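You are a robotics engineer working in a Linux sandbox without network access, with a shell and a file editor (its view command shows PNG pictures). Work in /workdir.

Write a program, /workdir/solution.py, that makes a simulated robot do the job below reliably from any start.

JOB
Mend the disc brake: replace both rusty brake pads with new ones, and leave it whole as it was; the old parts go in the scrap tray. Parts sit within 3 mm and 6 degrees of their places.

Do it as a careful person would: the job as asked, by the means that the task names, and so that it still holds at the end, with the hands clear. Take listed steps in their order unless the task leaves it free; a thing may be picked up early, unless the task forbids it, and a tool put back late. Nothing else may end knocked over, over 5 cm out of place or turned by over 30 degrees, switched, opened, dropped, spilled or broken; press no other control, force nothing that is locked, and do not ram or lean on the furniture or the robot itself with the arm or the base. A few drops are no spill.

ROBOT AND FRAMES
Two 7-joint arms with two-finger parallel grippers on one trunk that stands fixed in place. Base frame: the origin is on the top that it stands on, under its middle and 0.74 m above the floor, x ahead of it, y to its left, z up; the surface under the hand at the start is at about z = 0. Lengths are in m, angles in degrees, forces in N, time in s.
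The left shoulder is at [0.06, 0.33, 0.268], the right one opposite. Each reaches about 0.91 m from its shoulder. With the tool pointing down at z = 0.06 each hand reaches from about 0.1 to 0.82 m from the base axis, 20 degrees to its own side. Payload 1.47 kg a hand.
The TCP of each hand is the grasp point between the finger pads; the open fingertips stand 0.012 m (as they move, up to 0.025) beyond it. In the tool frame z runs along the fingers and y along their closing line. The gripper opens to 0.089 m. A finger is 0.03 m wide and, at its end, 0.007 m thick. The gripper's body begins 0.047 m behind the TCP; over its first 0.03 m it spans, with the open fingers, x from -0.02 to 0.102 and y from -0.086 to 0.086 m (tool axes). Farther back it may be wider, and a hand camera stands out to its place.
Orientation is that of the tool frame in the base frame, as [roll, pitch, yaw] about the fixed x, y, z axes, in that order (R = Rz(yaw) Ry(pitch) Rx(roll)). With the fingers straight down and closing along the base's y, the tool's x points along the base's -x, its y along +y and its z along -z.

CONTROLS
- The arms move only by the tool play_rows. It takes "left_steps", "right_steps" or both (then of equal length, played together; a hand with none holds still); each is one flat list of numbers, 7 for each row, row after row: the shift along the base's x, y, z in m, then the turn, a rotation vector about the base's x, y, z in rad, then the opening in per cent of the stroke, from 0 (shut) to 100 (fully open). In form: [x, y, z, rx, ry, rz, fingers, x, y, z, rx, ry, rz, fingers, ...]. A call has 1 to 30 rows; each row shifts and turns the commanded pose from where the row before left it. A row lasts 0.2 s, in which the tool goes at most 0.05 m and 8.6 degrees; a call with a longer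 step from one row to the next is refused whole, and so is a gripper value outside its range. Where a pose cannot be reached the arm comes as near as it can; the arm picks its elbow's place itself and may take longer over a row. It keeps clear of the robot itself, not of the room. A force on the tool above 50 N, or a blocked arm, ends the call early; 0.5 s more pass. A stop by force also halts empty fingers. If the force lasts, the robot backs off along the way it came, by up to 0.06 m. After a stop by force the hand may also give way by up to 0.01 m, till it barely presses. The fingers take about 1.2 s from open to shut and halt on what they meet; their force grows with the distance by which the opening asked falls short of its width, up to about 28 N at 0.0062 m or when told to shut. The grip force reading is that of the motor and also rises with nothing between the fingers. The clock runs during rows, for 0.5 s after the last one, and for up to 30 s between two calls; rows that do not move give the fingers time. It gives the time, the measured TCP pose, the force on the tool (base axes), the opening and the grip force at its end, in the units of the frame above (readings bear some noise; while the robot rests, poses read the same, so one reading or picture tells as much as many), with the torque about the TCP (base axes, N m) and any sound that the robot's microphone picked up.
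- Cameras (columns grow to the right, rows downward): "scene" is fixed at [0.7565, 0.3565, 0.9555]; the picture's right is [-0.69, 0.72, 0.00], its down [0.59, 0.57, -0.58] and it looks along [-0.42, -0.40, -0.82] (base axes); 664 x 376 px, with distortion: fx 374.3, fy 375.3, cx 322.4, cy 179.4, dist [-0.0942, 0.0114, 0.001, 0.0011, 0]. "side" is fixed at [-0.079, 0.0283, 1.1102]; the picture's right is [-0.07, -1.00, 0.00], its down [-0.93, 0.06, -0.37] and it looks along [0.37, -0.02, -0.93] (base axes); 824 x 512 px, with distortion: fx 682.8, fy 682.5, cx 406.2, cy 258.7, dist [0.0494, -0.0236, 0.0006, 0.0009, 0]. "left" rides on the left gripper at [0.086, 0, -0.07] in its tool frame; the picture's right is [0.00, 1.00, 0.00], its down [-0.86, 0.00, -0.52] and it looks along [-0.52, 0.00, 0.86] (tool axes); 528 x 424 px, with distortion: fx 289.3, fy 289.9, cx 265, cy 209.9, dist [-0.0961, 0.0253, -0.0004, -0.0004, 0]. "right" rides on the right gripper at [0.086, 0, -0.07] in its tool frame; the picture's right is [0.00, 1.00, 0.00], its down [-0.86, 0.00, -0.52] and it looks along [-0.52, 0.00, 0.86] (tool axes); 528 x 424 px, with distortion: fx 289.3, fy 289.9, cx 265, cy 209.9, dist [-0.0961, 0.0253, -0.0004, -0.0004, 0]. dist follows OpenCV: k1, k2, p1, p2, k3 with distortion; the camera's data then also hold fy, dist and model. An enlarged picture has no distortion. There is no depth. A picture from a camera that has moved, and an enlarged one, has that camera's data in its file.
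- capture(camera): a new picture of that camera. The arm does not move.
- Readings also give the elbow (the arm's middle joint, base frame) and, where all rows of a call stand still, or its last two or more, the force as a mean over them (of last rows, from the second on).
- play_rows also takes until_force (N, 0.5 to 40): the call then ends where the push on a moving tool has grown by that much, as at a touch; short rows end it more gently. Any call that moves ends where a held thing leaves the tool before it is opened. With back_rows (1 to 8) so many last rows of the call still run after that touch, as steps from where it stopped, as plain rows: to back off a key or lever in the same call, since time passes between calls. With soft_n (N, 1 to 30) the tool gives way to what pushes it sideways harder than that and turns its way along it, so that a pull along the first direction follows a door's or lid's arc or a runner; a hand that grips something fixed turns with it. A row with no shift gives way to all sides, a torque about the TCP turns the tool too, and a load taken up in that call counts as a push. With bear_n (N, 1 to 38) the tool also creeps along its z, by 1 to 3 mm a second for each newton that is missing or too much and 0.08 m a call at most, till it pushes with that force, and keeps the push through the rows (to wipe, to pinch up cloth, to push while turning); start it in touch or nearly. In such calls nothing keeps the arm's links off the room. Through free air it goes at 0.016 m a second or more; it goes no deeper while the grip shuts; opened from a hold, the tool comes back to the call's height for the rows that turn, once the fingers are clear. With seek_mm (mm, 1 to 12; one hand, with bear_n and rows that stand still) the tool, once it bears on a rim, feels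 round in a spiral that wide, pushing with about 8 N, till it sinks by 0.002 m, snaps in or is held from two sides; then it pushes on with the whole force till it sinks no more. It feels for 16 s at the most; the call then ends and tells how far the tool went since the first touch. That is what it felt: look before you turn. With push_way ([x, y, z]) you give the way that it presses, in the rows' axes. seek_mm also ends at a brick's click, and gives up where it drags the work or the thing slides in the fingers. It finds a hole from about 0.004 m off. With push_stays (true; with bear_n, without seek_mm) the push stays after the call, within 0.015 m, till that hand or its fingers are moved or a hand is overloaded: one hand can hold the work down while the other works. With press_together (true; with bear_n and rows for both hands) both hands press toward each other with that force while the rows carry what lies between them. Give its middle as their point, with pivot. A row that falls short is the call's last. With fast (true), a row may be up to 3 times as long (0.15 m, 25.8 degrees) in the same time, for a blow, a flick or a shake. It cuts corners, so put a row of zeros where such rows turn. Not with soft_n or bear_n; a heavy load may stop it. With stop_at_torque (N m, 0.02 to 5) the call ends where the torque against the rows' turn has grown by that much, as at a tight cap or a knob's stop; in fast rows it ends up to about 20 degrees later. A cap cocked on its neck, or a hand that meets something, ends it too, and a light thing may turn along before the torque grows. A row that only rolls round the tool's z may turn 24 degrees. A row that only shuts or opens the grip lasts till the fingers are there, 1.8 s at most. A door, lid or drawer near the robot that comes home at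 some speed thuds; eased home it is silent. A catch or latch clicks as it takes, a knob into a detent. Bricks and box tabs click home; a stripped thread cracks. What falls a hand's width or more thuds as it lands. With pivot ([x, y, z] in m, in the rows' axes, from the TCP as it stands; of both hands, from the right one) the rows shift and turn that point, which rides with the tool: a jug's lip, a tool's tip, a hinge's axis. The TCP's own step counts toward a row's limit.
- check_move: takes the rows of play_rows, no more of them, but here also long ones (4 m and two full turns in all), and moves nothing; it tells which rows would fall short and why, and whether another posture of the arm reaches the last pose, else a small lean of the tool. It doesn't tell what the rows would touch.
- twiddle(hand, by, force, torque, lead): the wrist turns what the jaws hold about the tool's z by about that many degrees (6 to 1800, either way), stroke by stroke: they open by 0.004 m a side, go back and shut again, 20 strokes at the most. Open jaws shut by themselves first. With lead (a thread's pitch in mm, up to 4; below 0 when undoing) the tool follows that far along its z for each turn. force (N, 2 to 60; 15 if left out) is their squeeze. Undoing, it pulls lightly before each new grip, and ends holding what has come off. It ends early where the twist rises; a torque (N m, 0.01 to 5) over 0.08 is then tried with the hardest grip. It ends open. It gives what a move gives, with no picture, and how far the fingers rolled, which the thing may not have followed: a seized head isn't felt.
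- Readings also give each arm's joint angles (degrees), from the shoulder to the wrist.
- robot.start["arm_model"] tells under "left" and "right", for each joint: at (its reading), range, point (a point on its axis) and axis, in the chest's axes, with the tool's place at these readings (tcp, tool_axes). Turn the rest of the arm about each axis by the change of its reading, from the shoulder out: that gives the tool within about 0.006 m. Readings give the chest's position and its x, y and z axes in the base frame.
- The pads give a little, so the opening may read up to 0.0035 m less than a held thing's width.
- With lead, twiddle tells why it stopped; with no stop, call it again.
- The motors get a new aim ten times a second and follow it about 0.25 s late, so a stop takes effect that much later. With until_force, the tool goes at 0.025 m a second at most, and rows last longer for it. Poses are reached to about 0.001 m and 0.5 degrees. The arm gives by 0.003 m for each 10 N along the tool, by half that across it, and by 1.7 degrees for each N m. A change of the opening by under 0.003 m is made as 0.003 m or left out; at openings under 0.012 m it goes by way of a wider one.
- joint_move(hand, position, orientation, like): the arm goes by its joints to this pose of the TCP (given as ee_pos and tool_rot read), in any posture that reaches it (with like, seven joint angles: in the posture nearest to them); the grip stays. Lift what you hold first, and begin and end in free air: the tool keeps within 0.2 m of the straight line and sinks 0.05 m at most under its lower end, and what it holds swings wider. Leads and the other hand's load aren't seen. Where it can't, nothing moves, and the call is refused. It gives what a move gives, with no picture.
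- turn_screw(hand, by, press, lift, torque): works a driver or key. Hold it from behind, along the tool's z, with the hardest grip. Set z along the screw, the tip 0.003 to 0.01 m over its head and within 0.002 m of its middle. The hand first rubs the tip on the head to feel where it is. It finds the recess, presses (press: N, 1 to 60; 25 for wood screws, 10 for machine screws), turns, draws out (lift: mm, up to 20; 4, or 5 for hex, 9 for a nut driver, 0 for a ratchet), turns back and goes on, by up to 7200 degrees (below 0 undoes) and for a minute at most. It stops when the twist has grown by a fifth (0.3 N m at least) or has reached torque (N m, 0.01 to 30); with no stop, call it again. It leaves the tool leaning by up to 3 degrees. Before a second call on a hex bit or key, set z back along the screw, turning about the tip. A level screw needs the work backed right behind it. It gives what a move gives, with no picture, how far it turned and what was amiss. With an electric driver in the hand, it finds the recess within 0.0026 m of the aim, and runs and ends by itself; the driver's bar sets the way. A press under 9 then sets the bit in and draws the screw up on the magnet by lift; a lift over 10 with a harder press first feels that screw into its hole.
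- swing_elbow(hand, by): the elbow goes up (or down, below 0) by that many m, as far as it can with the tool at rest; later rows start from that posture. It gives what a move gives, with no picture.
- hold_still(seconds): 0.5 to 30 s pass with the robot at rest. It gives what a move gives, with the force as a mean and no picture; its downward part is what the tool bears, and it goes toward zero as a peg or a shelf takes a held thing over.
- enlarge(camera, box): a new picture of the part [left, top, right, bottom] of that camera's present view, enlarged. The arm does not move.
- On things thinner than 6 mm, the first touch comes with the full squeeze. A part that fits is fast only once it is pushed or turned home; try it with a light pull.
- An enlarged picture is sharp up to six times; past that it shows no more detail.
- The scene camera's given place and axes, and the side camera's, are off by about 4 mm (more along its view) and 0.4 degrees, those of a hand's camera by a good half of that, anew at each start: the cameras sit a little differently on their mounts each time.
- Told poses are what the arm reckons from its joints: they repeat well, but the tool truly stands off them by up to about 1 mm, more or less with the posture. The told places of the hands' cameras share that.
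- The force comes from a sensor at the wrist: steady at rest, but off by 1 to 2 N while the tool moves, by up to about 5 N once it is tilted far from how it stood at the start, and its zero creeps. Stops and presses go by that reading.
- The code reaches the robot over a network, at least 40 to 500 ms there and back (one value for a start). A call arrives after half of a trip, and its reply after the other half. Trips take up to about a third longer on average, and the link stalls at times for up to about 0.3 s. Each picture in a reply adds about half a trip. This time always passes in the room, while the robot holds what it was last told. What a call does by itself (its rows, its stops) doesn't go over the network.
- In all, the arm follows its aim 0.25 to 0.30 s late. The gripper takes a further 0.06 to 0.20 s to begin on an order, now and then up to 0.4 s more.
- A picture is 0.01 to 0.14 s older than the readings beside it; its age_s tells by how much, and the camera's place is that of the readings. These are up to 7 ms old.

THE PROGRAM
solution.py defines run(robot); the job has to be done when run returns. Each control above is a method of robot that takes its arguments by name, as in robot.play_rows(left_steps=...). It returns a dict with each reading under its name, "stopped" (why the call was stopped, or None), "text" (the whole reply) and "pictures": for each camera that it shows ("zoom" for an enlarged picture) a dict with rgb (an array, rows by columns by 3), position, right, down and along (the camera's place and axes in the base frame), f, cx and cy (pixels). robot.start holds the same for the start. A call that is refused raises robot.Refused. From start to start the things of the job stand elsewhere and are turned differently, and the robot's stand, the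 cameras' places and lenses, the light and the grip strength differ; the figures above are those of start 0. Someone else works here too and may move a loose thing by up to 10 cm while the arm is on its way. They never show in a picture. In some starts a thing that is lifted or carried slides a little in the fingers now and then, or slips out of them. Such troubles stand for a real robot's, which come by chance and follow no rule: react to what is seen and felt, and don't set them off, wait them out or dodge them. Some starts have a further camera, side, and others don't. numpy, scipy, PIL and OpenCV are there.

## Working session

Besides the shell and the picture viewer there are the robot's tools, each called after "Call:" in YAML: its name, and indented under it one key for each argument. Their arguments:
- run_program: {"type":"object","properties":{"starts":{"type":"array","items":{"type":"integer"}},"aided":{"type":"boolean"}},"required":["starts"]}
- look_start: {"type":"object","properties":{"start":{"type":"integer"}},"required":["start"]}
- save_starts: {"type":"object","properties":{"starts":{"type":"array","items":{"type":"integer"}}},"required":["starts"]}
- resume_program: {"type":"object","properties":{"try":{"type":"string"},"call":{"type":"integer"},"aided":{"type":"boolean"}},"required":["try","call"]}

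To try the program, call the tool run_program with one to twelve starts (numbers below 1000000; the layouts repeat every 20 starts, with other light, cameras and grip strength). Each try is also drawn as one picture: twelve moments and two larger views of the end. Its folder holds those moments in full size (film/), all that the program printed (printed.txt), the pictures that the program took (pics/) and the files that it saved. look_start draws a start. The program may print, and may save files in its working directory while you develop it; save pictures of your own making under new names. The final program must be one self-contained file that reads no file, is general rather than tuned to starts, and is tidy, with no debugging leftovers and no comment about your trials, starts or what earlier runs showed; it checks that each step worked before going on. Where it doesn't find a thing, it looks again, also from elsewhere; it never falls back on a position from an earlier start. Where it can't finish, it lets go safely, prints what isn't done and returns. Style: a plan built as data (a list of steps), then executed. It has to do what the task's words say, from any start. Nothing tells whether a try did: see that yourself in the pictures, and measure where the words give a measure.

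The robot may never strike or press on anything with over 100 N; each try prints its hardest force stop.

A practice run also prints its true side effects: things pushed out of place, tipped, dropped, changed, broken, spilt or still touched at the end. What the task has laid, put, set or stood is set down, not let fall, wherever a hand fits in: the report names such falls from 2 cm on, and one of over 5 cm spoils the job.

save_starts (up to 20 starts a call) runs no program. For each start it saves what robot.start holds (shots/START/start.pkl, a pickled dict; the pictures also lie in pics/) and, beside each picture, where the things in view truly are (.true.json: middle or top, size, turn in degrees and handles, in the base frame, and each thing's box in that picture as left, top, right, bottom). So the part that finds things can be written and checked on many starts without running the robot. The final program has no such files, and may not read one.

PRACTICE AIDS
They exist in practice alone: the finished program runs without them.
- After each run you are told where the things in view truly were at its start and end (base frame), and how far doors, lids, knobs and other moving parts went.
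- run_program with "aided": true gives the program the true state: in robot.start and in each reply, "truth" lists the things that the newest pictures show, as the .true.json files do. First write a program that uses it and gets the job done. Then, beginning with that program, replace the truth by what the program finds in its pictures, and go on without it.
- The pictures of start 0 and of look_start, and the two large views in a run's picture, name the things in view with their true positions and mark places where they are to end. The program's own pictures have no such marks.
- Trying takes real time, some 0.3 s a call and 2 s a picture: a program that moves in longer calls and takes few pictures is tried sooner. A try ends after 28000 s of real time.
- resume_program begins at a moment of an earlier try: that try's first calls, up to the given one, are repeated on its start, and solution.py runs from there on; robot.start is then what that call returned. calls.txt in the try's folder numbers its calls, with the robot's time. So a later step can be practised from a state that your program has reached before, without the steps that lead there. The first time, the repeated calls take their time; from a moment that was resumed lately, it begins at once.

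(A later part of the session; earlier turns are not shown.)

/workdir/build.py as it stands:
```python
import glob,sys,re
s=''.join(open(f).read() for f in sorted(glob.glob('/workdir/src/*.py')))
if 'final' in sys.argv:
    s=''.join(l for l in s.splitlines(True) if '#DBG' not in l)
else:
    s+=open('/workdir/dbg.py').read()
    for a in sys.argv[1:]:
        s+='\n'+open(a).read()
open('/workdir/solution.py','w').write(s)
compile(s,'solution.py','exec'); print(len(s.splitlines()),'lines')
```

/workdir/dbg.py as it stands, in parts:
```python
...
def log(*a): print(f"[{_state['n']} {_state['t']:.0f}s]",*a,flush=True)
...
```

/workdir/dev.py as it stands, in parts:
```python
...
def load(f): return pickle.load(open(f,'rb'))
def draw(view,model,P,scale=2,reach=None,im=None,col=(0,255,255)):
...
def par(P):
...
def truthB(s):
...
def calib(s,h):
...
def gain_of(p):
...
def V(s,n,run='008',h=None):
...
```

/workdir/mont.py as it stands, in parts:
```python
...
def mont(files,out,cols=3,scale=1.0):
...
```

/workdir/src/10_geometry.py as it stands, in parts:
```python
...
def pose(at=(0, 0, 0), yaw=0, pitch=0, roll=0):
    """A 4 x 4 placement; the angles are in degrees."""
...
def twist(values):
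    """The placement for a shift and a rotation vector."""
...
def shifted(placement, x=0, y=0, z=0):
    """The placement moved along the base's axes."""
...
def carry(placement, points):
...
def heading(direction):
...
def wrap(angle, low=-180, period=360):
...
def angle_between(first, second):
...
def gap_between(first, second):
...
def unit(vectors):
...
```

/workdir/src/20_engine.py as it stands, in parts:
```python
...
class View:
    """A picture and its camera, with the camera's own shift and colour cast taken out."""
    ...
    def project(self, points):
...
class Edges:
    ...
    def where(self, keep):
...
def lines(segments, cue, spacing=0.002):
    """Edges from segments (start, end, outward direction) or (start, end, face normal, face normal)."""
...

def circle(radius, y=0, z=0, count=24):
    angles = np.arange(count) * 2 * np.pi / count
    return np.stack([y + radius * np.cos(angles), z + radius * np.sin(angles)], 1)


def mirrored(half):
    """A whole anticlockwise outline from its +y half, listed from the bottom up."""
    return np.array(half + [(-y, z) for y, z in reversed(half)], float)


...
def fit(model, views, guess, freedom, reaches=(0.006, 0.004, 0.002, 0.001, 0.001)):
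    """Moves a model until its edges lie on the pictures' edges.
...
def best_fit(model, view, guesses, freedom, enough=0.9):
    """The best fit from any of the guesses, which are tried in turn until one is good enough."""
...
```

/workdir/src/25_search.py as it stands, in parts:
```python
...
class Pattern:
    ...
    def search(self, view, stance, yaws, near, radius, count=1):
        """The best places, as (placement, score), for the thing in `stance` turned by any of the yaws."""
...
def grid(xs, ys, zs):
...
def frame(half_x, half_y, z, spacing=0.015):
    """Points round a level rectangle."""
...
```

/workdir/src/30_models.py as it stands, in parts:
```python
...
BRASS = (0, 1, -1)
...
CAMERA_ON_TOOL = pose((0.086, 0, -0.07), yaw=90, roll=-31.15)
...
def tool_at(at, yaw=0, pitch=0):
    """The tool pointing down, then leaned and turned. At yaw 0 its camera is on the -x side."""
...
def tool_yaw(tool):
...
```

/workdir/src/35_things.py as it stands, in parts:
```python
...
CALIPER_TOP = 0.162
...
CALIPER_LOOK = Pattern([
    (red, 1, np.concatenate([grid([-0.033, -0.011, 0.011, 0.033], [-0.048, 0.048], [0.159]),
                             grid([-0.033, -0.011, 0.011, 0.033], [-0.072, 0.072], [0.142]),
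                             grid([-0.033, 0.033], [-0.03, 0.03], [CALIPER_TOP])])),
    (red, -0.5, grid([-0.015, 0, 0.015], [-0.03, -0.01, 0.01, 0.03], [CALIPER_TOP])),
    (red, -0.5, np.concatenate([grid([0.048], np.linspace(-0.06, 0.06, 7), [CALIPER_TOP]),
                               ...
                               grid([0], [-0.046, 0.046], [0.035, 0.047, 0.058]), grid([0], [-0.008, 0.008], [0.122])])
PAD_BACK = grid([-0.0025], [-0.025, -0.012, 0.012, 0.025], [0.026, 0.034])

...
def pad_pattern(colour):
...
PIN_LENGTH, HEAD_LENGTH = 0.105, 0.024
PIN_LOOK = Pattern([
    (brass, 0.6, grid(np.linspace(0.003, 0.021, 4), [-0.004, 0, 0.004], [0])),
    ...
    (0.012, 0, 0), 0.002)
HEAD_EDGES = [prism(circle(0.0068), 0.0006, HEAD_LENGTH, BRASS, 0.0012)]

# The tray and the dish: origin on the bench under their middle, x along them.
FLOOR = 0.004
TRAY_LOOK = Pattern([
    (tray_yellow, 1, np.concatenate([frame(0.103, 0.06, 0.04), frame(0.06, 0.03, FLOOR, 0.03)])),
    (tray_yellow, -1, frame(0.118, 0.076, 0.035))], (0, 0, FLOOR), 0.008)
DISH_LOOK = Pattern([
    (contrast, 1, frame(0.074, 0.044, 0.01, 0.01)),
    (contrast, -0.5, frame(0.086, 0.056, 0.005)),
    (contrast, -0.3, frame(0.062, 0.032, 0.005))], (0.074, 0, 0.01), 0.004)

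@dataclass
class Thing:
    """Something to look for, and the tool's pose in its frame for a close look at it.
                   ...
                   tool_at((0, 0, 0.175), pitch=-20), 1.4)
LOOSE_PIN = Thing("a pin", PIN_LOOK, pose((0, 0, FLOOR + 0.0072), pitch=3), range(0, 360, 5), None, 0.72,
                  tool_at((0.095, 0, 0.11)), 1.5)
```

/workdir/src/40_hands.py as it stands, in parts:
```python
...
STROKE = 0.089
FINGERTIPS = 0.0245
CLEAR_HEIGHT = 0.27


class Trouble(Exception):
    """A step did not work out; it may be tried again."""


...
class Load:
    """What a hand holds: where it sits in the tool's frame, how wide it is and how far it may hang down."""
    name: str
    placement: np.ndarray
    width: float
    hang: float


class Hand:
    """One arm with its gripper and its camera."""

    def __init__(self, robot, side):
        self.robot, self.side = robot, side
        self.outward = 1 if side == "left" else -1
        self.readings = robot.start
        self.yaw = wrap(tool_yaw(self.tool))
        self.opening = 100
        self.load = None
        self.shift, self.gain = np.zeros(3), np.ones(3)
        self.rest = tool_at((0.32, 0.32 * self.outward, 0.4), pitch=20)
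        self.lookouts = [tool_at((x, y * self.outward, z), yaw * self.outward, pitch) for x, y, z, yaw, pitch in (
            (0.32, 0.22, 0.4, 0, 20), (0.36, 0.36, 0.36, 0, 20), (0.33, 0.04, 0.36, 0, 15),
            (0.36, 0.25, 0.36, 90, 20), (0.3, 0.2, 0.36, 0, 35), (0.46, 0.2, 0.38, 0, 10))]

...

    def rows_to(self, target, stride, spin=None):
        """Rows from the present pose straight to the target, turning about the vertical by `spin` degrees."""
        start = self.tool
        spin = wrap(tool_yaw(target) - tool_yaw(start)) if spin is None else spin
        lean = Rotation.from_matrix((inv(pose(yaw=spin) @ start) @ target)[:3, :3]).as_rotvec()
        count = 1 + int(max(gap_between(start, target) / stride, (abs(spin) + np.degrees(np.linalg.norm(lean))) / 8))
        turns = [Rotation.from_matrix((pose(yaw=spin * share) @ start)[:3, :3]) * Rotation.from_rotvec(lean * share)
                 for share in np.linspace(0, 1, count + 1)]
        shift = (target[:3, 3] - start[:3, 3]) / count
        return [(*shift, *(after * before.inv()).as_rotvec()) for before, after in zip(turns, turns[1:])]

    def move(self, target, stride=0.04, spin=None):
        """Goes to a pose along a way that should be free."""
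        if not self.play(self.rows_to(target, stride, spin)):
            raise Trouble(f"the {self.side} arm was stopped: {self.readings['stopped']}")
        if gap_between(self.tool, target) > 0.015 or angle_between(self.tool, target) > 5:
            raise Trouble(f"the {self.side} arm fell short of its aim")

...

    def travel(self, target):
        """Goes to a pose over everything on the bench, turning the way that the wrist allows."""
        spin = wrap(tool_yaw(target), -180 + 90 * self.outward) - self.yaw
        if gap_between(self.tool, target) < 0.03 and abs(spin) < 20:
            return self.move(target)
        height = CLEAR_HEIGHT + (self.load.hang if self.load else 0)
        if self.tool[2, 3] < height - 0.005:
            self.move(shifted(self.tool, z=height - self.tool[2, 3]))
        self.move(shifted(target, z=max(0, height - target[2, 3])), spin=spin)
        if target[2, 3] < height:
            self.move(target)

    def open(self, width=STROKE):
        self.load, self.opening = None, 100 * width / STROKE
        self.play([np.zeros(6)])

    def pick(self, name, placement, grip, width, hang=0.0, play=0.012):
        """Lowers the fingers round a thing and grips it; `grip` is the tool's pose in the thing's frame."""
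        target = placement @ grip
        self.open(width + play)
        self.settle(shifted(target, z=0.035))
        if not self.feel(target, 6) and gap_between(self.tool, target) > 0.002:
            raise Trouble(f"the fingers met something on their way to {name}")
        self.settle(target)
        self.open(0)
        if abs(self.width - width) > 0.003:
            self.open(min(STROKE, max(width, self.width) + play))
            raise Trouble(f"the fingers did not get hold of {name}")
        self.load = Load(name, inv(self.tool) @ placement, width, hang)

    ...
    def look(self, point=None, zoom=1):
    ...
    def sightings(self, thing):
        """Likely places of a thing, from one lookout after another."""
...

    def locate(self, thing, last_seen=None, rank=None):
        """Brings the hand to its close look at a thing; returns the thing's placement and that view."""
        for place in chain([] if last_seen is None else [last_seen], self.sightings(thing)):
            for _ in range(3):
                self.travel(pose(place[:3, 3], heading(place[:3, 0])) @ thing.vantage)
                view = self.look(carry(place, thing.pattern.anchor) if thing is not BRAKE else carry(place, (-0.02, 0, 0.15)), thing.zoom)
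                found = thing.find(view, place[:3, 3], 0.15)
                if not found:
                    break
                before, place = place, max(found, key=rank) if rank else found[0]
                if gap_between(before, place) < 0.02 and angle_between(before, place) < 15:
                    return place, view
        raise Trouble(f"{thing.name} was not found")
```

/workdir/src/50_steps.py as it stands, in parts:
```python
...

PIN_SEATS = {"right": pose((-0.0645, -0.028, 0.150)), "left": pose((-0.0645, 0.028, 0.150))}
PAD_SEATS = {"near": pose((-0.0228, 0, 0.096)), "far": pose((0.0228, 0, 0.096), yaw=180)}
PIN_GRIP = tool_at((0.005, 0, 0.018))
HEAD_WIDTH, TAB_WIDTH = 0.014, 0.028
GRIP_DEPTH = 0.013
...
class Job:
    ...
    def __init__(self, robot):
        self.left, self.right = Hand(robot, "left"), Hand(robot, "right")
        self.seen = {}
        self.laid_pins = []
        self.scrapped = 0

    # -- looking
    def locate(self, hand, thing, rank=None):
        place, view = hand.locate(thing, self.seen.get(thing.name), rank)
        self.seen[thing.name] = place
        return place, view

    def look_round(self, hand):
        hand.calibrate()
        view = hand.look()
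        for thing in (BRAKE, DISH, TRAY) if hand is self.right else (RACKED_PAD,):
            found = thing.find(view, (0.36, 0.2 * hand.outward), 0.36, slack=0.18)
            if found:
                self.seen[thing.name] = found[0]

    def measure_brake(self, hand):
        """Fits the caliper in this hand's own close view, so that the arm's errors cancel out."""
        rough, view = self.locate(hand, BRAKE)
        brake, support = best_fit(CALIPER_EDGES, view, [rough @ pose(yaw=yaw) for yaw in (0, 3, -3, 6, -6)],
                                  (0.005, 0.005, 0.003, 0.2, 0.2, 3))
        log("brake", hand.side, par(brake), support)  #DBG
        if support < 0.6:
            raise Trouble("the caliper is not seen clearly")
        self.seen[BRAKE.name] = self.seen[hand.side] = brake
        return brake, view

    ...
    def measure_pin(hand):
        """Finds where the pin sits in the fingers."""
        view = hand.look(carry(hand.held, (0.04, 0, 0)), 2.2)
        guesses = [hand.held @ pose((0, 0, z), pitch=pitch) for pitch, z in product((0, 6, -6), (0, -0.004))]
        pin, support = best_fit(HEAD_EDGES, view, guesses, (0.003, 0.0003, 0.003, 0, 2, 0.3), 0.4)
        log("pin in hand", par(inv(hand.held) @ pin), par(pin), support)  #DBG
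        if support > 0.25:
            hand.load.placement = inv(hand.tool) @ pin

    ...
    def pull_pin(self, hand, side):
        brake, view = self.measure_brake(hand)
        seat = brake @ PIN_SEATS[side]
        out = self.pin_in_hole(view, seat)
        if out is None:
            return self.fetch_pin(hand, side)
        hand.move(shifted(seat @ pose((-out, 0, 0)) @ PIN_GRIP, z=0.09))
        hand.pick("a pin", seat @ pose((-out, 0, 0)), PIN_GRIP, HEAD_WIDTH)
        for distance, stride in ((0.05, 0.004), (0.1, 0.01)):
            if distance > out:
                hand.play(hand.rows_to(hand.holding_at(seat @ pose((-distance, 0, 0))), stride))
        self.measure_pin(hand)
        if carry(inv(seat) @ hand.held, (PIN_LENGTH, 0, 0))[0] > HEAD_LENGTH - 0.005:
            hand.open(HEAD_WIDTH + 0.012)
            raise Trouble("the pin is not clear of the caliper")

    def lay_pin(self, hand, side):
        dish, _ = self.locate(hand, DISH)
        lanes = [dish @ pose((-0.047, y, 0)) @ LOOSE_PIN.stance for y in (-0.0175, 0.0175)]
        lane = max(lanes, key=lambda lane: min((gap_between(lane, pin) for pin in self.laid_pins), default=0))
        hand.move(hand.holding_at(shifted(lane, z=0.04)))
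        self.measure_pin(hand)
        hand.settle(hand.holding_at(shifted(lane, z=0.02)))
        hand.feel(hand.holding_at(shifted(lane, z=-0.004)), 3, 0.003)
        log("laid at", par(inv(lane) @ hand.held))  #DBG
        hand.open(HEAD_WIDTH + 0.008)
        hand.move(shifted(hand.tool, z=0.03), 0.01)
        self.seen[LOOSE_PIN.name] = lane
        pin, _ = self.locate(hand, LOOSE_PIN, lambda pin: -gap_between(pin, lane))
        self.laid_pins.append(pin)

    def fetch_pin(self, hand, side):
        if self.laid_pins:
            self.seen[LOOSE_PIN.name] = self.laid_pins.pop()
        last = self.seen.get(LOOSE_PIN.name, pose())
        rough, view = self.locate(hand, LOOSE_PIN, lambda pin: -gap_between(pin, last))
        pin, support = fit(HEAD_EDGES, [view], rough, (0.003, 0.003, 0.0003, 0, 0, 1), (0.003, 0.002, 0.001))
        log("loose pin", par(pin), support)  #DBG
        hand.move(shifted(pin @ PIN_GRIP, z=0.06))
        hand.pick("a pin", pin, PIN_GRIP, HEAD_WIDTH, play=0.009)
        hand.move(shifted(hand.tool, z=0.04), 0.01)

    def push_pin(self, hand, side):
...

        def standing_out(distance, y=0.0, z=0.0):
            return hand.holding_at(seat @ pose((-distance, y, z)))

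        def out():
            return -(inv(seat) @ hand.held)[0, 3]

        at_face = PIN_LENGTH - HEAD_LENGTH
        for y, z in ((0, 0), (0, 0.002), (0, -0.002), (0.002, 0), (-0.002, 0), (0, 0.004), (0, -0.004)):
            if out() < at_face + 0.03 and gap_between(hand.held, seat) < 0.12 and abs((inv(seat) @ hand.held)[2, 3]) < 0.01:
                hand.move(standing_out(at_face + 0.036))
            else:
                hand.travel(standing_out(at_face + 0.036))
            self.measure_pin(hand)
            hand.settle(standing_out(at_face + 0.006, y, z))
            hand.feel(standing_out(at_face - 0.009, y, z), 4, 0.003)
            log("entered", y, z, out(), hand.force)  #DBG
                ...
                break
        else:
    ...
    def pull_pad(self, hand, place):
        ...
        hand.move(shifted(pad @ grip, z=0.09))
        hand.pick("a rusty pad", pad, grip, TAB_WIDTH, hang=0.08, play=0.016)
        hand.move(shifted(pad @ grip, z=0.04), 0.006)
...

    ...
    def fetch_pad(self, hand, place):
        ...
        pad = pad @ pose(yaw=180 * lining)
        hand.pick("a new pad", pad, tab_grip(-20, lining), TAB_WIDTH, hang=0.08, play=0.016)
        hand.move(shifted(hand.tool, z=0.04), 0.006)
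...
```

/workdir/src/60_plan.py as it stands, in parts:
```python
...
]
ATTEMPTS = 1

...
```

View /workdir/v/a.png

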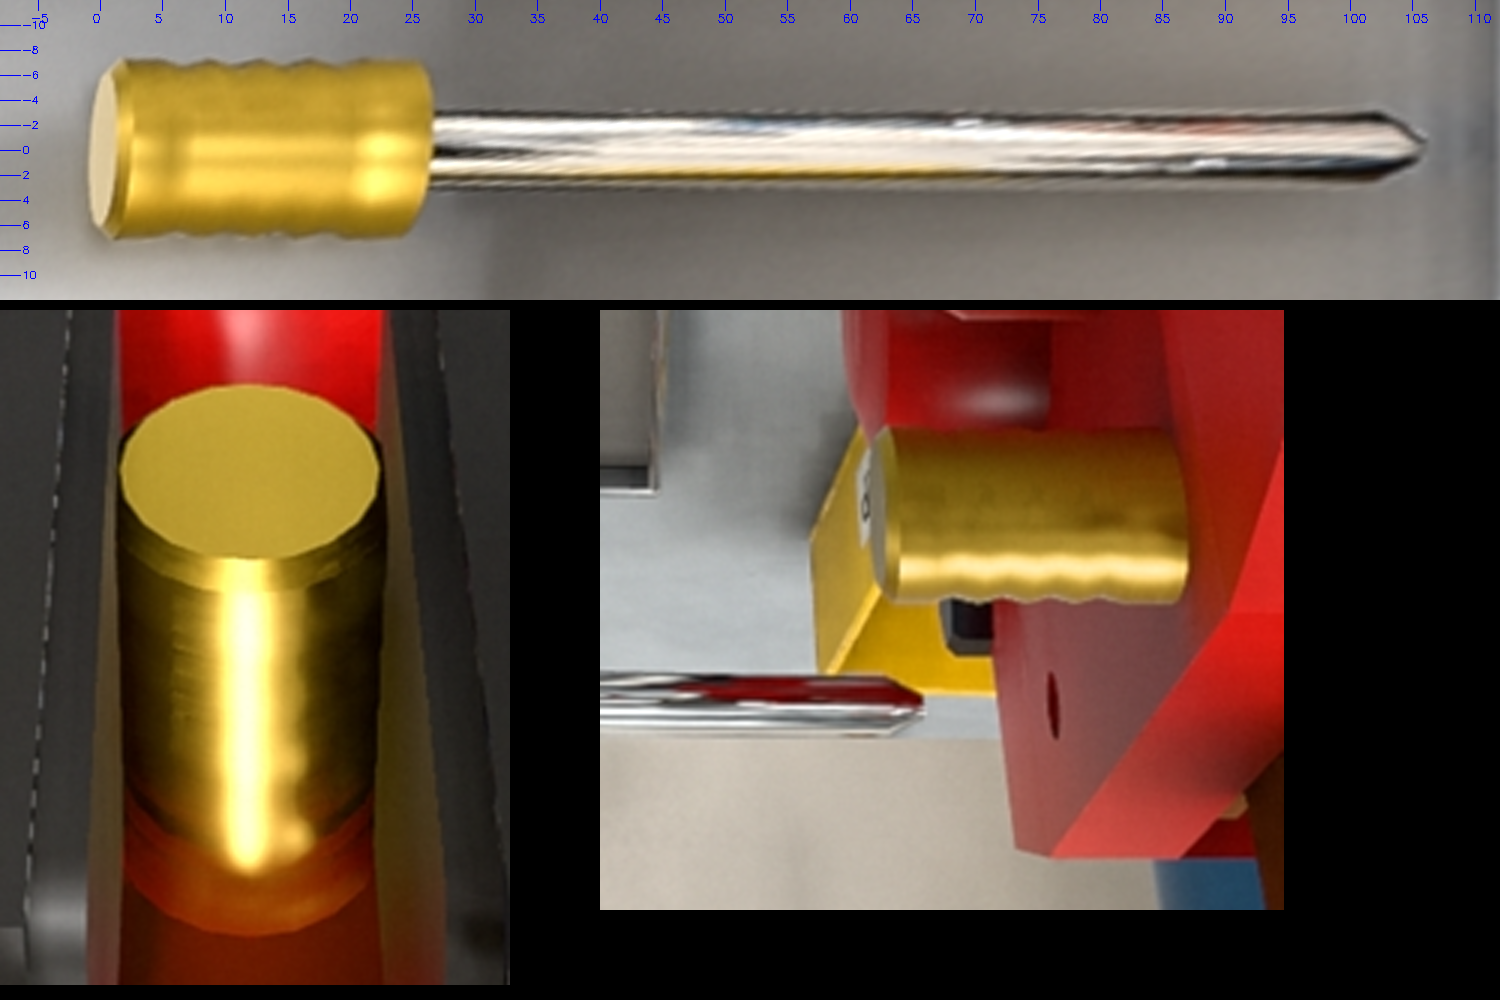

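```bash
cd /workdir && cat > t_h.py <<'EOF'
from dev import *
sh={h:calib(0,h) for h in('left','right')}
def tool(p,h):
    C=np.eye(4); C[:3,:3]=Rotation.from_matrix(np.array([p['right'],p['down'],p['along']]).T).as_matrix(); C[:3,3]=p['position']; return C@np.linalg.inv(CAMERA_ON_TOOL)
def ring(radius,x,cue,out_x=0,count=48):
    pts=circle(radius,count=count)
    return lines([((x,*a),(x,*b),(out_x,*unit(a+b))) for a,b in zip(pts,np.roll(pts,-1,0))],cue)
def held_head(p=(0.006,0.007,0.024)):
    return [ring(p[0],0,BRASS).where(lambda x,y,z:(z<0.0045)), ring(p[1],p[2],BRASS,1).where(lambda x,y,z:z>0.003)]
ims=[]
G=tool_at((0.0065,0,0.018))
for f in('009_start0/p022','003_start0/grip1','003_start0/out1','003_start0/out-1','007_start0/hov0','007_start0/hov1'):
    p=load(f'runs/{f}.pkl'); v=View(p,sh['right'],gain_of(load('runs/008_start0/surveyR.pkl'))); T=tool(p,'right')
    m=held_head()
    for g in (pose(),pose((0,0,-0.004)),pose((0,0,0),pitch=6),pose((0.004,0,0))):
        P,s=fit(m,[v],T@np.linalg.inv(G)@g,(0.004,0.0003,0.004,0,4,0.3),(0.004,0.002,0.001,0.0005,0.0005))
        print(f,par(P),round(s,2),'tip',(carry(P,[0.105,0,0])*1e3).round(1),'mid',(carry(P,[0.0525,0,0])*1e3).round(1))
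    print('    ',[ (t['centre'],t['tilt'],t['foot_top_z']) for t in p['truth'] if t['name']=='retaining pin'])
    P,s=fit(m,[v],T@np.linalg.inv(G),(0.004,0.0003,0.004,0,4,0.3),(0.004,0.002,0.001,0.0005,0.0005))
    im=draw(v,m,P,2,col=(255,0,0)); u=v.project(carry(P,[0.1055,0,0])); cv2.circle(im,(int(u[0]*2),int(u[1]*2)),2,(255,0,0),-1); ims.append(im[:,420:680])
mont(ims,'v/a.png',6)
EOF
python3 t_h.py
```

```text
009_start0/p022 [ 225.69 -104.13  148.3    -0.16   -0.23    0.27] 1.0 tip [ 330.7 -103.6  148.7] mid [ 278.2 -103.9  148.5]
009_start0/p022 [ 225.71 -104.13  148.28   -0.16   -0.25    0.27] 1.0 tip [ 330.7 -103.6  148.7] mid [ 278.2 -103.9  148.5]
009_start0/p022 [ 225.67 -104.13  148.33   -0.15   -0.19    0.27] 1.0 tip [ 330.7 -103.6  148.7] mid [ 278.2 -103.9  148.5]
009_start0/p022 [ 225.71 -104.13  148.28   -0.16   -0.25    0.27] 1.0 tip [ 330.7 -103.6  148.7] mid [ 278.2 -103.9  148.5]
     [([0.378, -0.047, 0.15], 90, [0.143, 0.157]), ([0.278, -0.103, 0.15], 90, [0.142, 0.157])]
003_start0/grip1 [325.87 -47.49 148.83   0.04   0.25   0.04] 0.87 tip [430.9 -47.4 148.4] mid [378.4 -47.5 148.6]
003_start0/grip1 [330.03 -47.46 144.52   0.04   8.32  -0.31] 0.52 tip [433.9 -48.  129.3] mid [382.  -47.7 136.9]
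003_start0/grip1 [325.86 -47.49 148.84   0.06   0.27   0.04] 0.87 tip [430.9 -47.4 148.3] mid [378.4 -47.5 148.6]
003_start0/grip1 [325.88 -47.49 148.82   0.04   0.25   0.04] 0.87 tip [430.9 -47.4 148.4] mid [378.4 -47.5 148.6]
     [([0.378, -0.047, 0.15], 90, [0.143, 0.157]), ([0.252, -0.352, 0.01], 87, [-0.002, 0.021])]
003_start0/out1 [230.63 -47.72 149.34   0.02   0.57  -0.13] 1.0 tip [335.6 -47.9 148.3] mid [283.1 -47.8 148.8]
003_start0/out1 [230.64 -47.72 149.32   0.02   0.55  -0.13] 1.0 tip [335.6 -47.9 148.3] mid [283.1 -47.8 148.8]
003_start0/out1 [230.61 -47.72 149.37   0.03   0.61  -0.13] 1.0 tip [335.6 -48.  148.2] mid [283.1 -47.8 148.8]
003_start0/out1 [230.64 -47.72 149.33   0.02   0.56  -0.13] 1.0 tip [335.6 -47.9 148.3] mid [283.1 -47.8 148.8]
     [([0.283, -0.047, 0.15], 90, [0.143, 0.157]), ([0.252, -0.352, 0.01], 87, [-0.002, 0.021])]
003_start0/out-1 [ 230.8  -103.11  148.98    0.06    0.15   -0.04] 0.98 tip [ 335.8 -103.2  148.7] mid [ 283.3 -103.2  148.8]
003_start0/out-1 [ 230.82 -103.11  148.96    0.06    0.13   -0.05] 0.98 tip [ 335.8 -103.2  148.7] mid [ 283.3 -103.2  148.8]
003_start0/out-1 [ 230.78 -103.11  149.      0.07    0.2    -0.05] 0.98 tip [ 335.8 -103.2  148.6] mid [ 283.3 -103.2  148.8]
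003_start0/out-1 [ 230.82 -103.11  148.96    0.06    0.13   -0.05] 0.98 tip [ 335.8 -103.2  148.7] mid [ 283.3 -103.2  148.8]
     [([0.378, -0.047, 0.15], 90, [0.143, 0.157]), ([0.283, -0.103, 0.15], 90, [0.143, 0.157])]
007_start0/hov0 [ 237.29 -104.39  148.41   -0.04    0.01    0.17] 1.0 tip [ 342.3 -104.1  148.4] mid [ 289.8 -104.2  148.4]
007_start0/hov0 [ 237.3  -104.39  148.39   -0.04   -0.01    0.17] 1.0 tip [ 342.3 -104.1  148.4] mid [ 289.8 -104.2  148.4]
007_start0/hov0 [ 237.27 -104.39  148.43   -0.04    0.05    0.16] 1.0 tip [ 342.3 -104.1  148.3] mid [ 289.8 -104.2  148.4]
007_start0/hov0 [ 237.3  -104.39  148.39   -0.04   -0.01    0.17] 1.0 tip [ 342.3 -104.1  148.4] mid [ 289.8 -104.2  148.4]
     [([0.294, -0.351, 0.01], 87, [-0.002, 0.022]), ([0.29, -0.104, 0.149], 90, [0.141, 0.158])]
007_start0/hov1 [236.44 -46.15 143.66   0.09   0.73   0.25] 1.0 tip [341.4 -45.7 142.3] mid [288.9 -45.9 143. ]
007_start0/hov1 [236.46 -46.15 143.63   0.09   0.71   0.25] 1.0 tip [341.4 -45.7 142.3] mid [289.  -45.9 143. ]
007_start0/hov1 [236.41 -46.15 143.69   0.1    0.79   0.26] 1.0 tip [341.4 -45.7 142.2] mid [288.9 -45.9 143. ]
007_start0/hov1 [238.98 -46.26 150.26   0.09  -0.31   0.01] 0.0 tip [344.  -46.2 150.8] mid [291.5 -46.3 150.5]
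     [([0.289, -0.046, 0.144], 90, [0.134, 0.154]), ([0.375, -0.103, 0.15], 91, [0.141, 0.159])]
```

View /workdir/v/a.png

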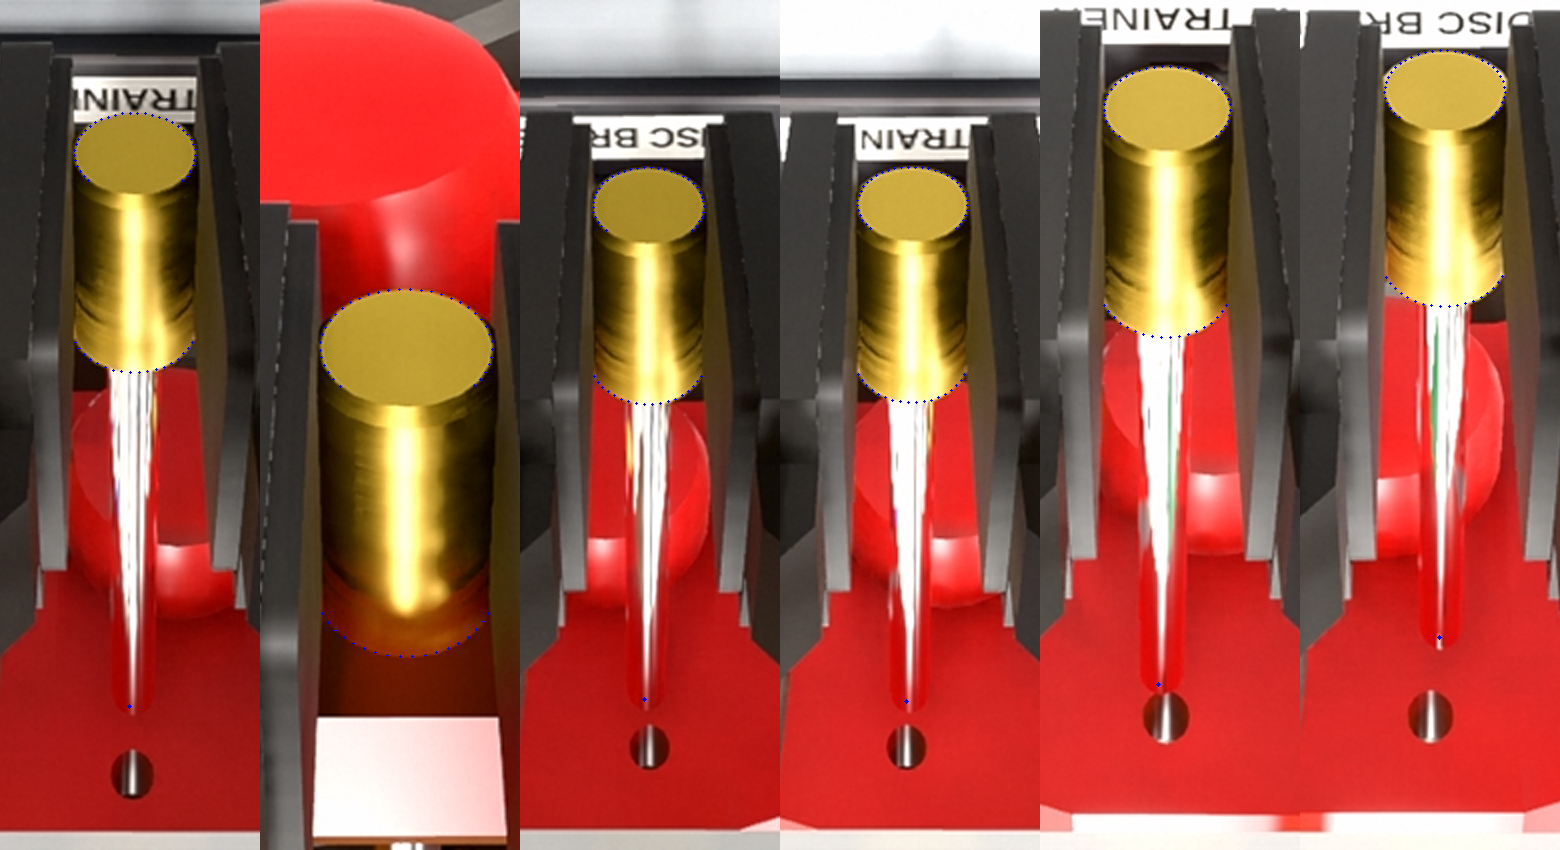

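```bash
cd /workdir && python3 - <<'EOF'
s=open('src/20_engine.py').read()
s=s.replace('''def mirrored(half):''','''def ring(radius, x, cue, facing=0):
    """A round edge about the x axis, whose body lies inside it and, if `facing`, behind it."""
    points = circle(radius, count=48)
    return lines([((x, *a), (x, *b), (facing, *unit(a + b))) for a, b in zip(points, np.roll(points, -1, 0))], cue)


def mirrored(half):''').replace("def circle(radius, y=0, z=0, count=24):","def circle(radius, count=24):").replace("np.stack([y + radius * np.cos(angles), z + radius * np.sin(angles)], 1)","radius * np.stack([np.cos(angles), np.sin(angles)], 1)")
open('src/20_engine.py','w').write(s)
s=open('src/35_things.py').read()
s=s.replace('''BRASS, 0.0012)]
''','''BRASS, 0.0012)]
GRIPPED_HEAD_EDGES = [ring(0.006, 0, BRASS).where(lambda x, y, z: z < 0.0045),
                      ring(0.007, HEAD_LENGTH, BRASS, 1).where(lambda x, y, z: z > 0.003)]
''')
open('src/35_things.py','w').write(s)
EOF
cat > t_b.py <<'EOF'
from dev import *
def box(v,im,P,lo,hi,col=(0,255,255),k=1):
    import itertools
    c=np.array(list(itertools.product(*zip(lo,hi)))); 
    for i in range(8):
        for j in range(i):
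            if (c[i]!=c[j]).sum()==1:
                px=v.project(carry(P,np.linspace(c[i],c[j],8)))*k
                cv2.polylines(im,[px.astype(np.int32)],False,col,1)
if __name__=='__main__':
    ims=[]
    for s,n in((0,'surveyR'),(0,'surveyL'),(0,'calR1'),(2,'surveyR')):
        v=V(s,n); B,th=truthB(s); P=pose(B); u=v.project(B+[-0.02,0,0.06]); k=3
        im=cv2.resize(np.clip(v.rgb[:,:,::-1]**0.6*255,0,255).astype(np.uint8),None,fx=k,fy=k,interpolation=cv2.INTER_CUBIC)
        box(v,im,P,(-0.11,-0.135,0),(0.04,0.135,0.01),k=k)
        x0=int(np.clip(u[0]*k-390,0,528*k-780)); y0=int(np.clip(u[1]*k-280,0,424*k-560)); ims.append(im[y0:y0+560,x0:x0+780])
    mont(ims,'v/a.png',2)
EOF
python3 t_b.py; ls runs/009_start0/film
```

```text
00_0s.png
01_6s.png
02_6s.png
03_15s.png
04_15s.png
05_20s.png
06_20s.png
07_26s.png
08_26s.png
09_32s.png
10_32s.png
11_35s.png
```

View /workdir/v/a.png

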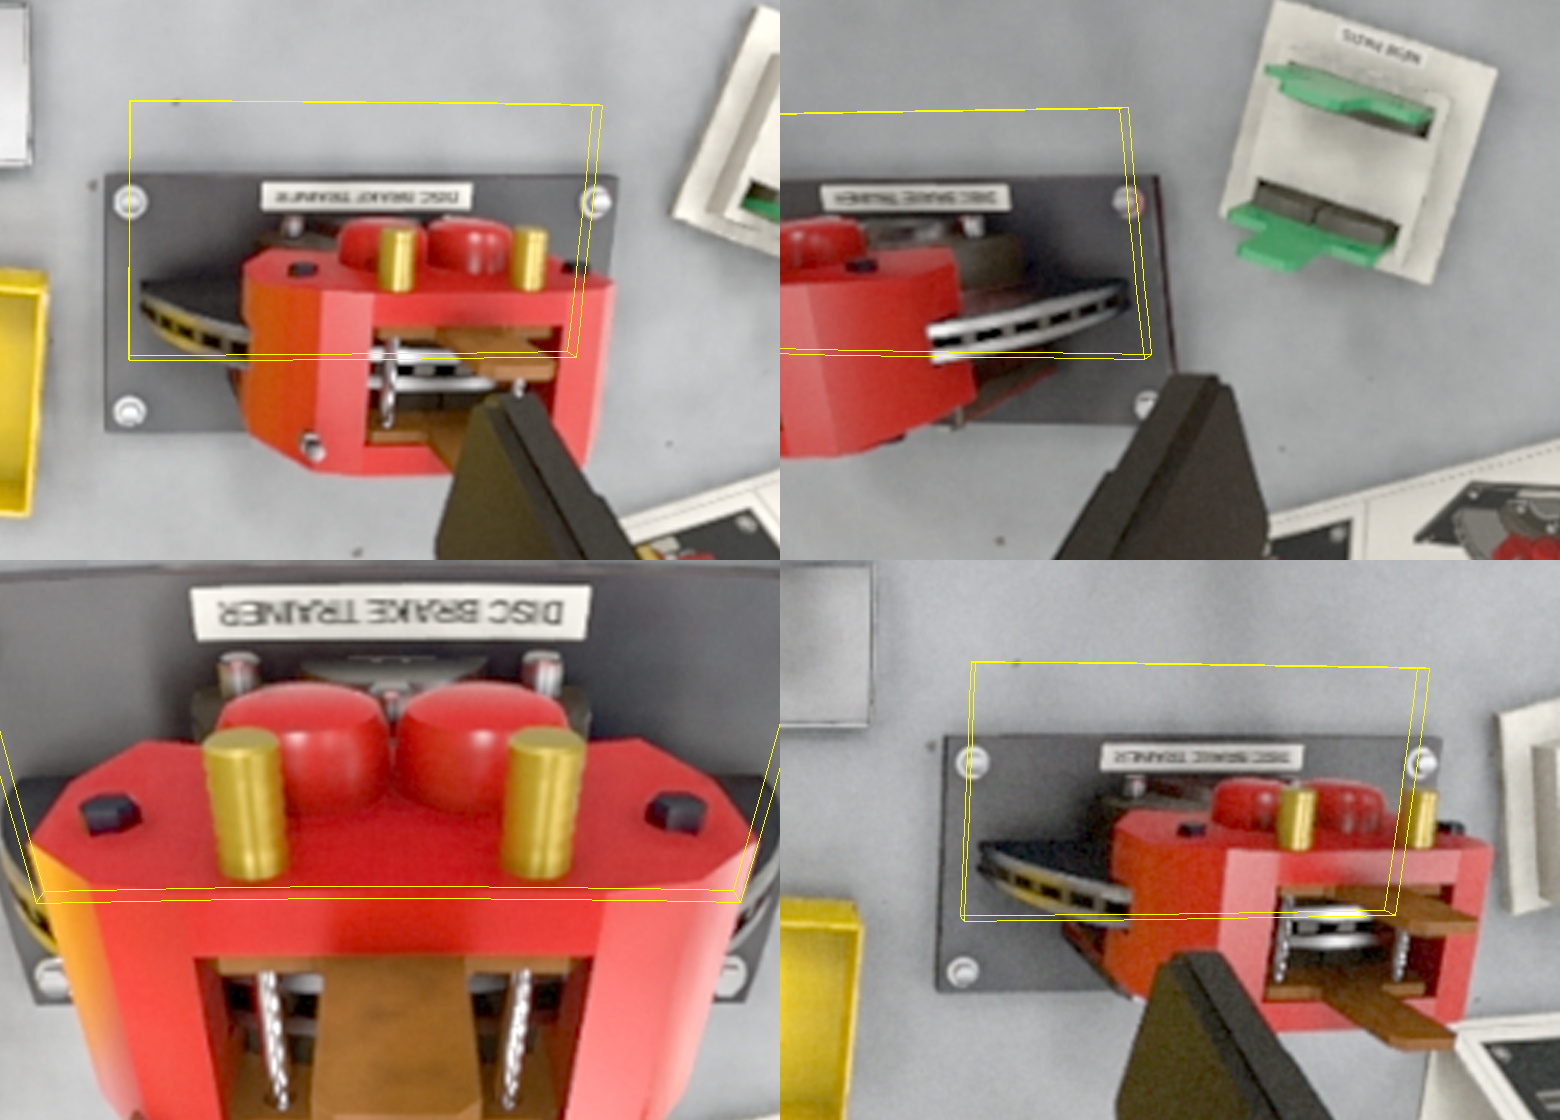

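```bash
cd /workdir && python3 - <<'EOF'
s=open('src/35_things.py').read()
i=s.index('@dataclass\nclass Thing')
s=s[:i]+'''def walls(half_x, half_y, height, thickness):
    """The floor and walls of an open box, each as its lowest and highest corner."""
    x, y = half_x - thickness, half_y - thickness
    return [((-x, -y, 0), (x, y, FLOOR)),
            ((-half_x, -half_y, 0), (-x, half_y, height)), ((x, -half_y, 0), (half_x, half_y, height)),
            ((-half_x, -half_y, 0), (half_x, -y, height)), ((-half_x, y, 0), (half_x, half_y, height))]


BRAKE_BOXES = [((-0.07, -0.15, 0), (0.085, 0.15, 0.01)), ((-0.011, -0.132, 0), (0.011, 0.132, 0.1)),
               ((-0.042, -0.08, 0), (0.05, 0.08, CALIPER_TOP)), ((-0.065, -0.04, 0.085), (0.061, 0.04, 0.158)),
               ((-0.026, -0.014, CALIPER_TOP), (0.026, 0.014, 0.21))]


@dataclass(eq=False)
class Thing:
    """Something to look for. One that looks alike when turned half round is found with its x toward `facing`.

    `vantage` is the tool's pose for a close look at the point `aim`, and `boxes` is the room that it takes up.
    """
    name: str
    pattern: Pattern
    stance: np.ndarray
    yaws: range
    facing: float
    enough: float
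    vantage: np.ndarray
    aim: tuple = (0, 0, 0)
    zoom: float = 1
    boxes: list = ()

    def find(self, view, near, radius, slack=0.0):
        found = []
        for placement, score in self.pattern.search(view, self.stance, self.yaws, near, radius, 4):
            if self.facing is not None and abs(wrap(heading(placement[:3, 0]) - self.facing)) > 90:
                placement = placement @ pose(yaw=180)
            if all(gap_between(placement, other) > 0.012 for other in found) and score > self.enough - slack - 0.1:  #DBG
                log("   find", self.name, par(placement), round(score, 2))  #DBG
            if score > self.enough - slack and all(gap_between(placement, other) > 0.012 for other in found):
                found.append(placement)
        return found


BRAKE = Thing("the brake", CALIPER_LOOK, pose(), range(-42, 43, 6), 0, 0.55,
              tool_at((-0.015, 0, 0.28), pitch=-18), (-0.02, 0, 0.15), 1.5, BRAKE_BOXES)
DISH = Thing("the pin dish", DISH_LOOK, pose(), range(0, 360, 5), -90, 0.55,
             tool_at((0.07, 0, 0.18), pitch=5), boxes=walls(0.075, 0.045, 0.012, 0.002))
TRAY = Thing("the scrap tray", TRAY_LOOK, pose(), range(0, 180, 6), -90, 0.6,
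             tool_at((0.03, 0, 0.2), pitch=25), boxes=walls(0.11, 0.0675, 0.045, 0.005))
RACKED_PAD = Thing("a new pad", pad_pattern(green), pose((0, 0, 0.01)), range(0, 180, 5), 180, 0.88,
                   tool_at((0, 0, 0.175), pitch=-20), (0, 0, 0.07), 1.4)
LOOSE_PIN = Thing("a pin", PIN_LOOK, pose((0, 0, FLOOR + 0.0072), pitch=3), range(0, 360, 5), None, 0.72,
                  tool_at((0.095, 0, 0.14)), (0.04, 0, 0), 1.7)


def clearance(seen, points):
    """The least distance from the points to the bench and to the things seen; below 0 inside one of them."""
    least = points[:, 2].min() - (0 if BRAKE in seen else 0.21)
    for thing, placement in seen.items():
        local = carry(inv(placement), points)
        for low, high in thing.boxes:
            beyond = np.maximum(low - local, local - high)
            least = min(least, (np.linalg.norm(np.maximum(beyond, 0), axis=1) + np.minimum(beyond.max(1), 0)).min())
    return least


'''
open('src/35_things.py','w').write(s)

s=open('src/40_hands.py').read()
s=s.replace('''FINGERTIPS = 0.0245
CLEAR_HEIGHT = 0.27
''','''LOWEST_PASSAGE = 0.135


def fingertips(opening):
    """How far the fingers reach beyond the TCP."""
    return 0.0245 - 0.0125 * (opening / STROKE) ** 2


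def hand_points(opening):
    """Points over the fingers, the gripper's body, its camera and the wrist, in the tool's frame."""
    inner, tip, across = opening / 2, fingertips(opening), np.linspace(-0.015, 0.015, 5)
    rounds = [np.insert(circle(0.05, 12), 2, z, 1) for z in np.arange(-0.09, -0.3, -0.03)]
    return np.concatenate([
        grid(across, np.outer([-1, 1], inner + np.array([0, 0.004, 0.008])), [tip, tip - 0.006, tip - 0.014]),
        grid(across, [-inner - 0.012, inner + 0.012], [tip - 0.025]),
        grid([-0.015, 0.015], [-inner - 0.025, inner + 0.025], [tip - 0.045]),
        grid([-0.02, 0.02], np.linspace(-1, 1, 7) * (0.05 + 0.4 * opening), [-0.047, -0.07]),
        grid([0.05, 0.075, 0.102], [-0.025, 0, 0.025], [-0.047, -0.07, -0.1]), *rounds])
''')
s=s.replace('''    """What a hand holds: where it sits in the tool's frame, how wide it is and how far it may hang down."""
    name: str
    placement: np.ndarray
    width: float
    hang: float
''','''    """What a hand holds: where it sits in the tool's frame, how wide it is there, and points over its body."""
    name: str
    placement: np.ndarray
    width: float
    points: np.ndarray
''')
s=s.replace('''    def __init__(self, robot, side):
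        self.robot, self.side = robot, side
''','''    def __init__(self, robot, side, seen):
        self.robot, self.side, self.seen = robot, side, seen
''')
i=s.index('    def rows_to'); j=s.index('    def move(')
s=s[:i]+'''    def rows_to(self, target, stride, spin=None):
        way = way_between(self.tool, target, stride, spin)
        return [(*(after - before)[:3, 3], *Rotation.from_matrix((after @ inv(before))[:3, :3]).as_rotvec())
                for before, after in zip(way, way[1:])]

'''+s[j:]
s=s.replace('''class Trouble(''','''def way_between(start, end, stride, spin=None):
    """The tool's poses along a straight way, on which it turns about the vertical by `spin` degrees."""
    spin = wrap(tool_yaw(end) - tool_yaw(start)) if spin is None else spin
    lean = Rotation.from_matrix((inv(pose(yaw=spin) @ start) @ end)[:3, :3]).as_rotvec()
    count = 1 + int(max(gap_between(start, end) / stride, (abs(spin) + np.degrees(np.linalg.norm(lean))) / 8))
    turn, shift = shifted(start, *-start[:3, 3]), (end - start)[:3, 3]
    return [pose(start[:3, 3] + shift * part, spin * part) @ turn @ twist((0, 0, 0, *lean * part))
            for part in np.linspace(0, 1, count + 1)]


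class Trouble(''')
i=s.index('    def travel'); j=s.index('    def open(')
s=s[:i]+'''    def points(self):
        """Points over the hand and its load, in the tool's frame."""
        load = [carry(self.load.placement, self.load.points)] if self.load else []
        return np.concatenate([hand_points(self.width), *load])

    def travel(self, target):
        """Goes up, across and down to a pose, no higher than it must, turning the way that the wrist allows."""
        spin = wrap(tool_yaw(target), -180 + 90 * self.outward) - self.yaw
        if gap_between(self.tool, target) < 0.03 and abs(spin) < 20:
            return self.move(target)
        for height in np.arange(0.165, 0.37, 0.02):
            start, end = (shifted(tool, z=max(0, height - tool[2, 3])) for tool in (self.tool, target))
            points = np.concatenate([carry(tool, self.points()) for tool in way_between(start, end, 0.015, spin)])
            if points[:, 2].min() > LOWEST_PASSAGE and clearance(self.seen, points) > 0.015:
                break
        if gap_between(self.tool, start) > 0.003:
            self.move(start)
        self.move(end, spin=spin)
        if gap_between(end, target) > 0.003:
            self.move(target)

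'''+s[j:]
s=s.replace("def pick(self, name, placement, grip, width, hang=0.0, play=0.012):","def pick(self, name, points, placement, grip, width, play=0.012):").replace("placement, width, hang)","placement, width, points)")
i=s.index('    def locate(')
s=s[:i]+'''    def locate(self, thing, rank=None):
        """Brings the hand to its close look at a thing; returns the thing's placement and that view."""
        for place in chain([self.seen[thing]] if thing in self.seen else [], self.sightings(thing)):
            for _ in range(3):
                self.travel(pose(place[:3, 3], heading(place[:3, 0])) @ thing.vantage)
                view = self.look(carry(place, thing.aim), thing.zoom)
                found = thing.find(view, place[:3, 3], 0.15)
                if not found:
                    break
                before, place = place, max(found, key=rank) if rank else found[0]
                self.seen[thing] = place
                if gap_between(before, place) < 0.02 and angle_between(before, place) < 15:
                    return place, view
        raise Trouble(f"{thing.name} was not found")


'''
open('src/40_hands.py','w').write(s)

s=open('src/35_things.py').read()
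s=s.replace('''PAD_BACK = ''','''PAD_POINTS = grid([-0.0025, 0.0125], [-0.04, -0.02, 0, 0.02, 0.04], [-0.008, 0.015, 0.04, 0.062])
PAD_BACK = ''').replace('''PIN_LOOK = ''','''PIN_POINTS = grid(np.linspace(0, PIN_LENGTH, 8), [0], [-0.004])
PIN_LOOK = ''')
open('src/35_things.py','w').write(s)

s=open('src/50_steps.py').read()
s=s.replace('''        self.left, self.right = Hand(robot, "left"), Hand(robot, "right")
        self.seen = {}
''','''        self.seen = {}
        self.left, self.right = Hand(robot, "left", self.seen), Hand(robot, "right", self.seen)
        self.brake_for = {}
''')
i=s.index('    def locate('); j=s.index('    def look_round')
s=s[:i]+s[j:]
s=s.replace("self.locate(hand, ","hand.locate(").replace("self.seen[thing.name]","self.seen[thing]").replace("self.seen[BRAKE.name] = self.seen[hand.side]","self.seen[BRAKE] = self.brake_for[hand]").replace("self.seen[hand.side]","self.brake_for[hand]").replace("LOOSE_PIN.name","LOOSE_PIN")
s=s.replace("0.028, 0.150)","0.028, 0.1495)")
s=s.replace("PIN_GRIP = tool_at((0.005, 0, 0.018))\n","DEEP_PIN_GRIP, LOW_PIN_GRIP = tool_at((0.005, 0, 0.013)), tool_at((0.005, 0, 0.018))\n")
s=s.replace('''seat @ pose((-out, 0, 0)) @ PIN_GRIP, z=0.09''','''seat @ pose((-out, 0, 0)) @ DEEP_PIN_GRIP, z=0.09''').replace('''hand.pick("a pin", seat @ pose((-out, 0, 0)), PIN_GRIP, HEAD_WIDTH)''','''hand.pick("a pin", PIN_POINTS, seat @ pose((-out, 0, 0)), DEEP_PIN_GRIP, HEAD_WIDTH)''')
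s=s.replace("shifted(pin @ PIN_GRIP","shifted(pin @ LOW_PIN_GRIP").replace('hand.pick("a pin", pin, PIN_GRIP,','hand.pick("a pin", PIN_POINTS, pin, LOW_PIN_GRIP,')
s=s.replace('hand.pick("a rusty pad", pad,','hand.pick("a rusty pad", PAD_POINTS, pad,').replace('hand.pick("a new pad", pad,','hand.pick("a new pad", PAD_POINTS, pad,').replace(" hang=0.08,","")
s=s.replace('''        guesses = [hand.held @ pose((0, 0, z), pitch=pitch) for pitch, z in product((0, 6, -6), (0, -0.004))]
        pin, support = best_fit(HEAD_EDGES, view, guesses, (0.003, 0.0003, 0.003, 0, 2, 0.3), 0.4)
''','''        guesses = [hand.held @ pose((x, 0, z), pitch=pitch)
                   for pitch, x, z in product((0, 10, -10), (0, 0.004, -0.004), (0, -0.004, 0.004, -0.008))]
        pin, support = best_fit(GRIPPED_HEAD_EDGES, view, guesses, (0.004, 0.0003, 0.004, 0, 4, 0.3), 0.85)
''').replace("if support > 0.25:","if support > 0.6:")
s=s.replace('''            if out() < at_face + 0.03 and gap_between(hand.held, seat) < 0.12 and abs((inv(seat) @ hand.held)[2, 3]) < 0.01:
                hand.move(standing_out(at_face + 0.036))
            else:
                hand.travel(standing_out(at_face + 0.036))
            self.measure_pin(hand)
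''','''            hand.move(standing_out(at_face + 0.03))
            self.measure_pin(hand)
''').replace('''        for y, z in ((0, 0), (0, 0.002)''','''        hand.travel(standing_out(at_face + 0.045))
        for y, z in ((0, 0), (0, 0.002)''')
s=s.replace("((0.05, 0.004), (0.1, 0.01))","((0.05, 0.004), (0.125, 0.012))")
s=s.replace('''        pin, support = fit(HEAD_EDGES, [view], rough, (0.003, 0.003, 0.0003, 0, 0, 1), (0.003, 0.002, 0.001))
''','''        pin, support = fit(HEAD_EDGES, [view], rough, (0.003, 0.003, 0.0003, 0, 0, 1), (0.003, 0.002, 0.001))
''')
open('src/50_steps.py','w').write(s)
s=open('src/60_plan.py').read().replace("ATTEMPTS = 1","ATTEMPTS = 3"); open('src/60_plan.py','w').write(s)
EOF
python3 build.py && python3 -c "import solution"
```

```text
1047 lines
```

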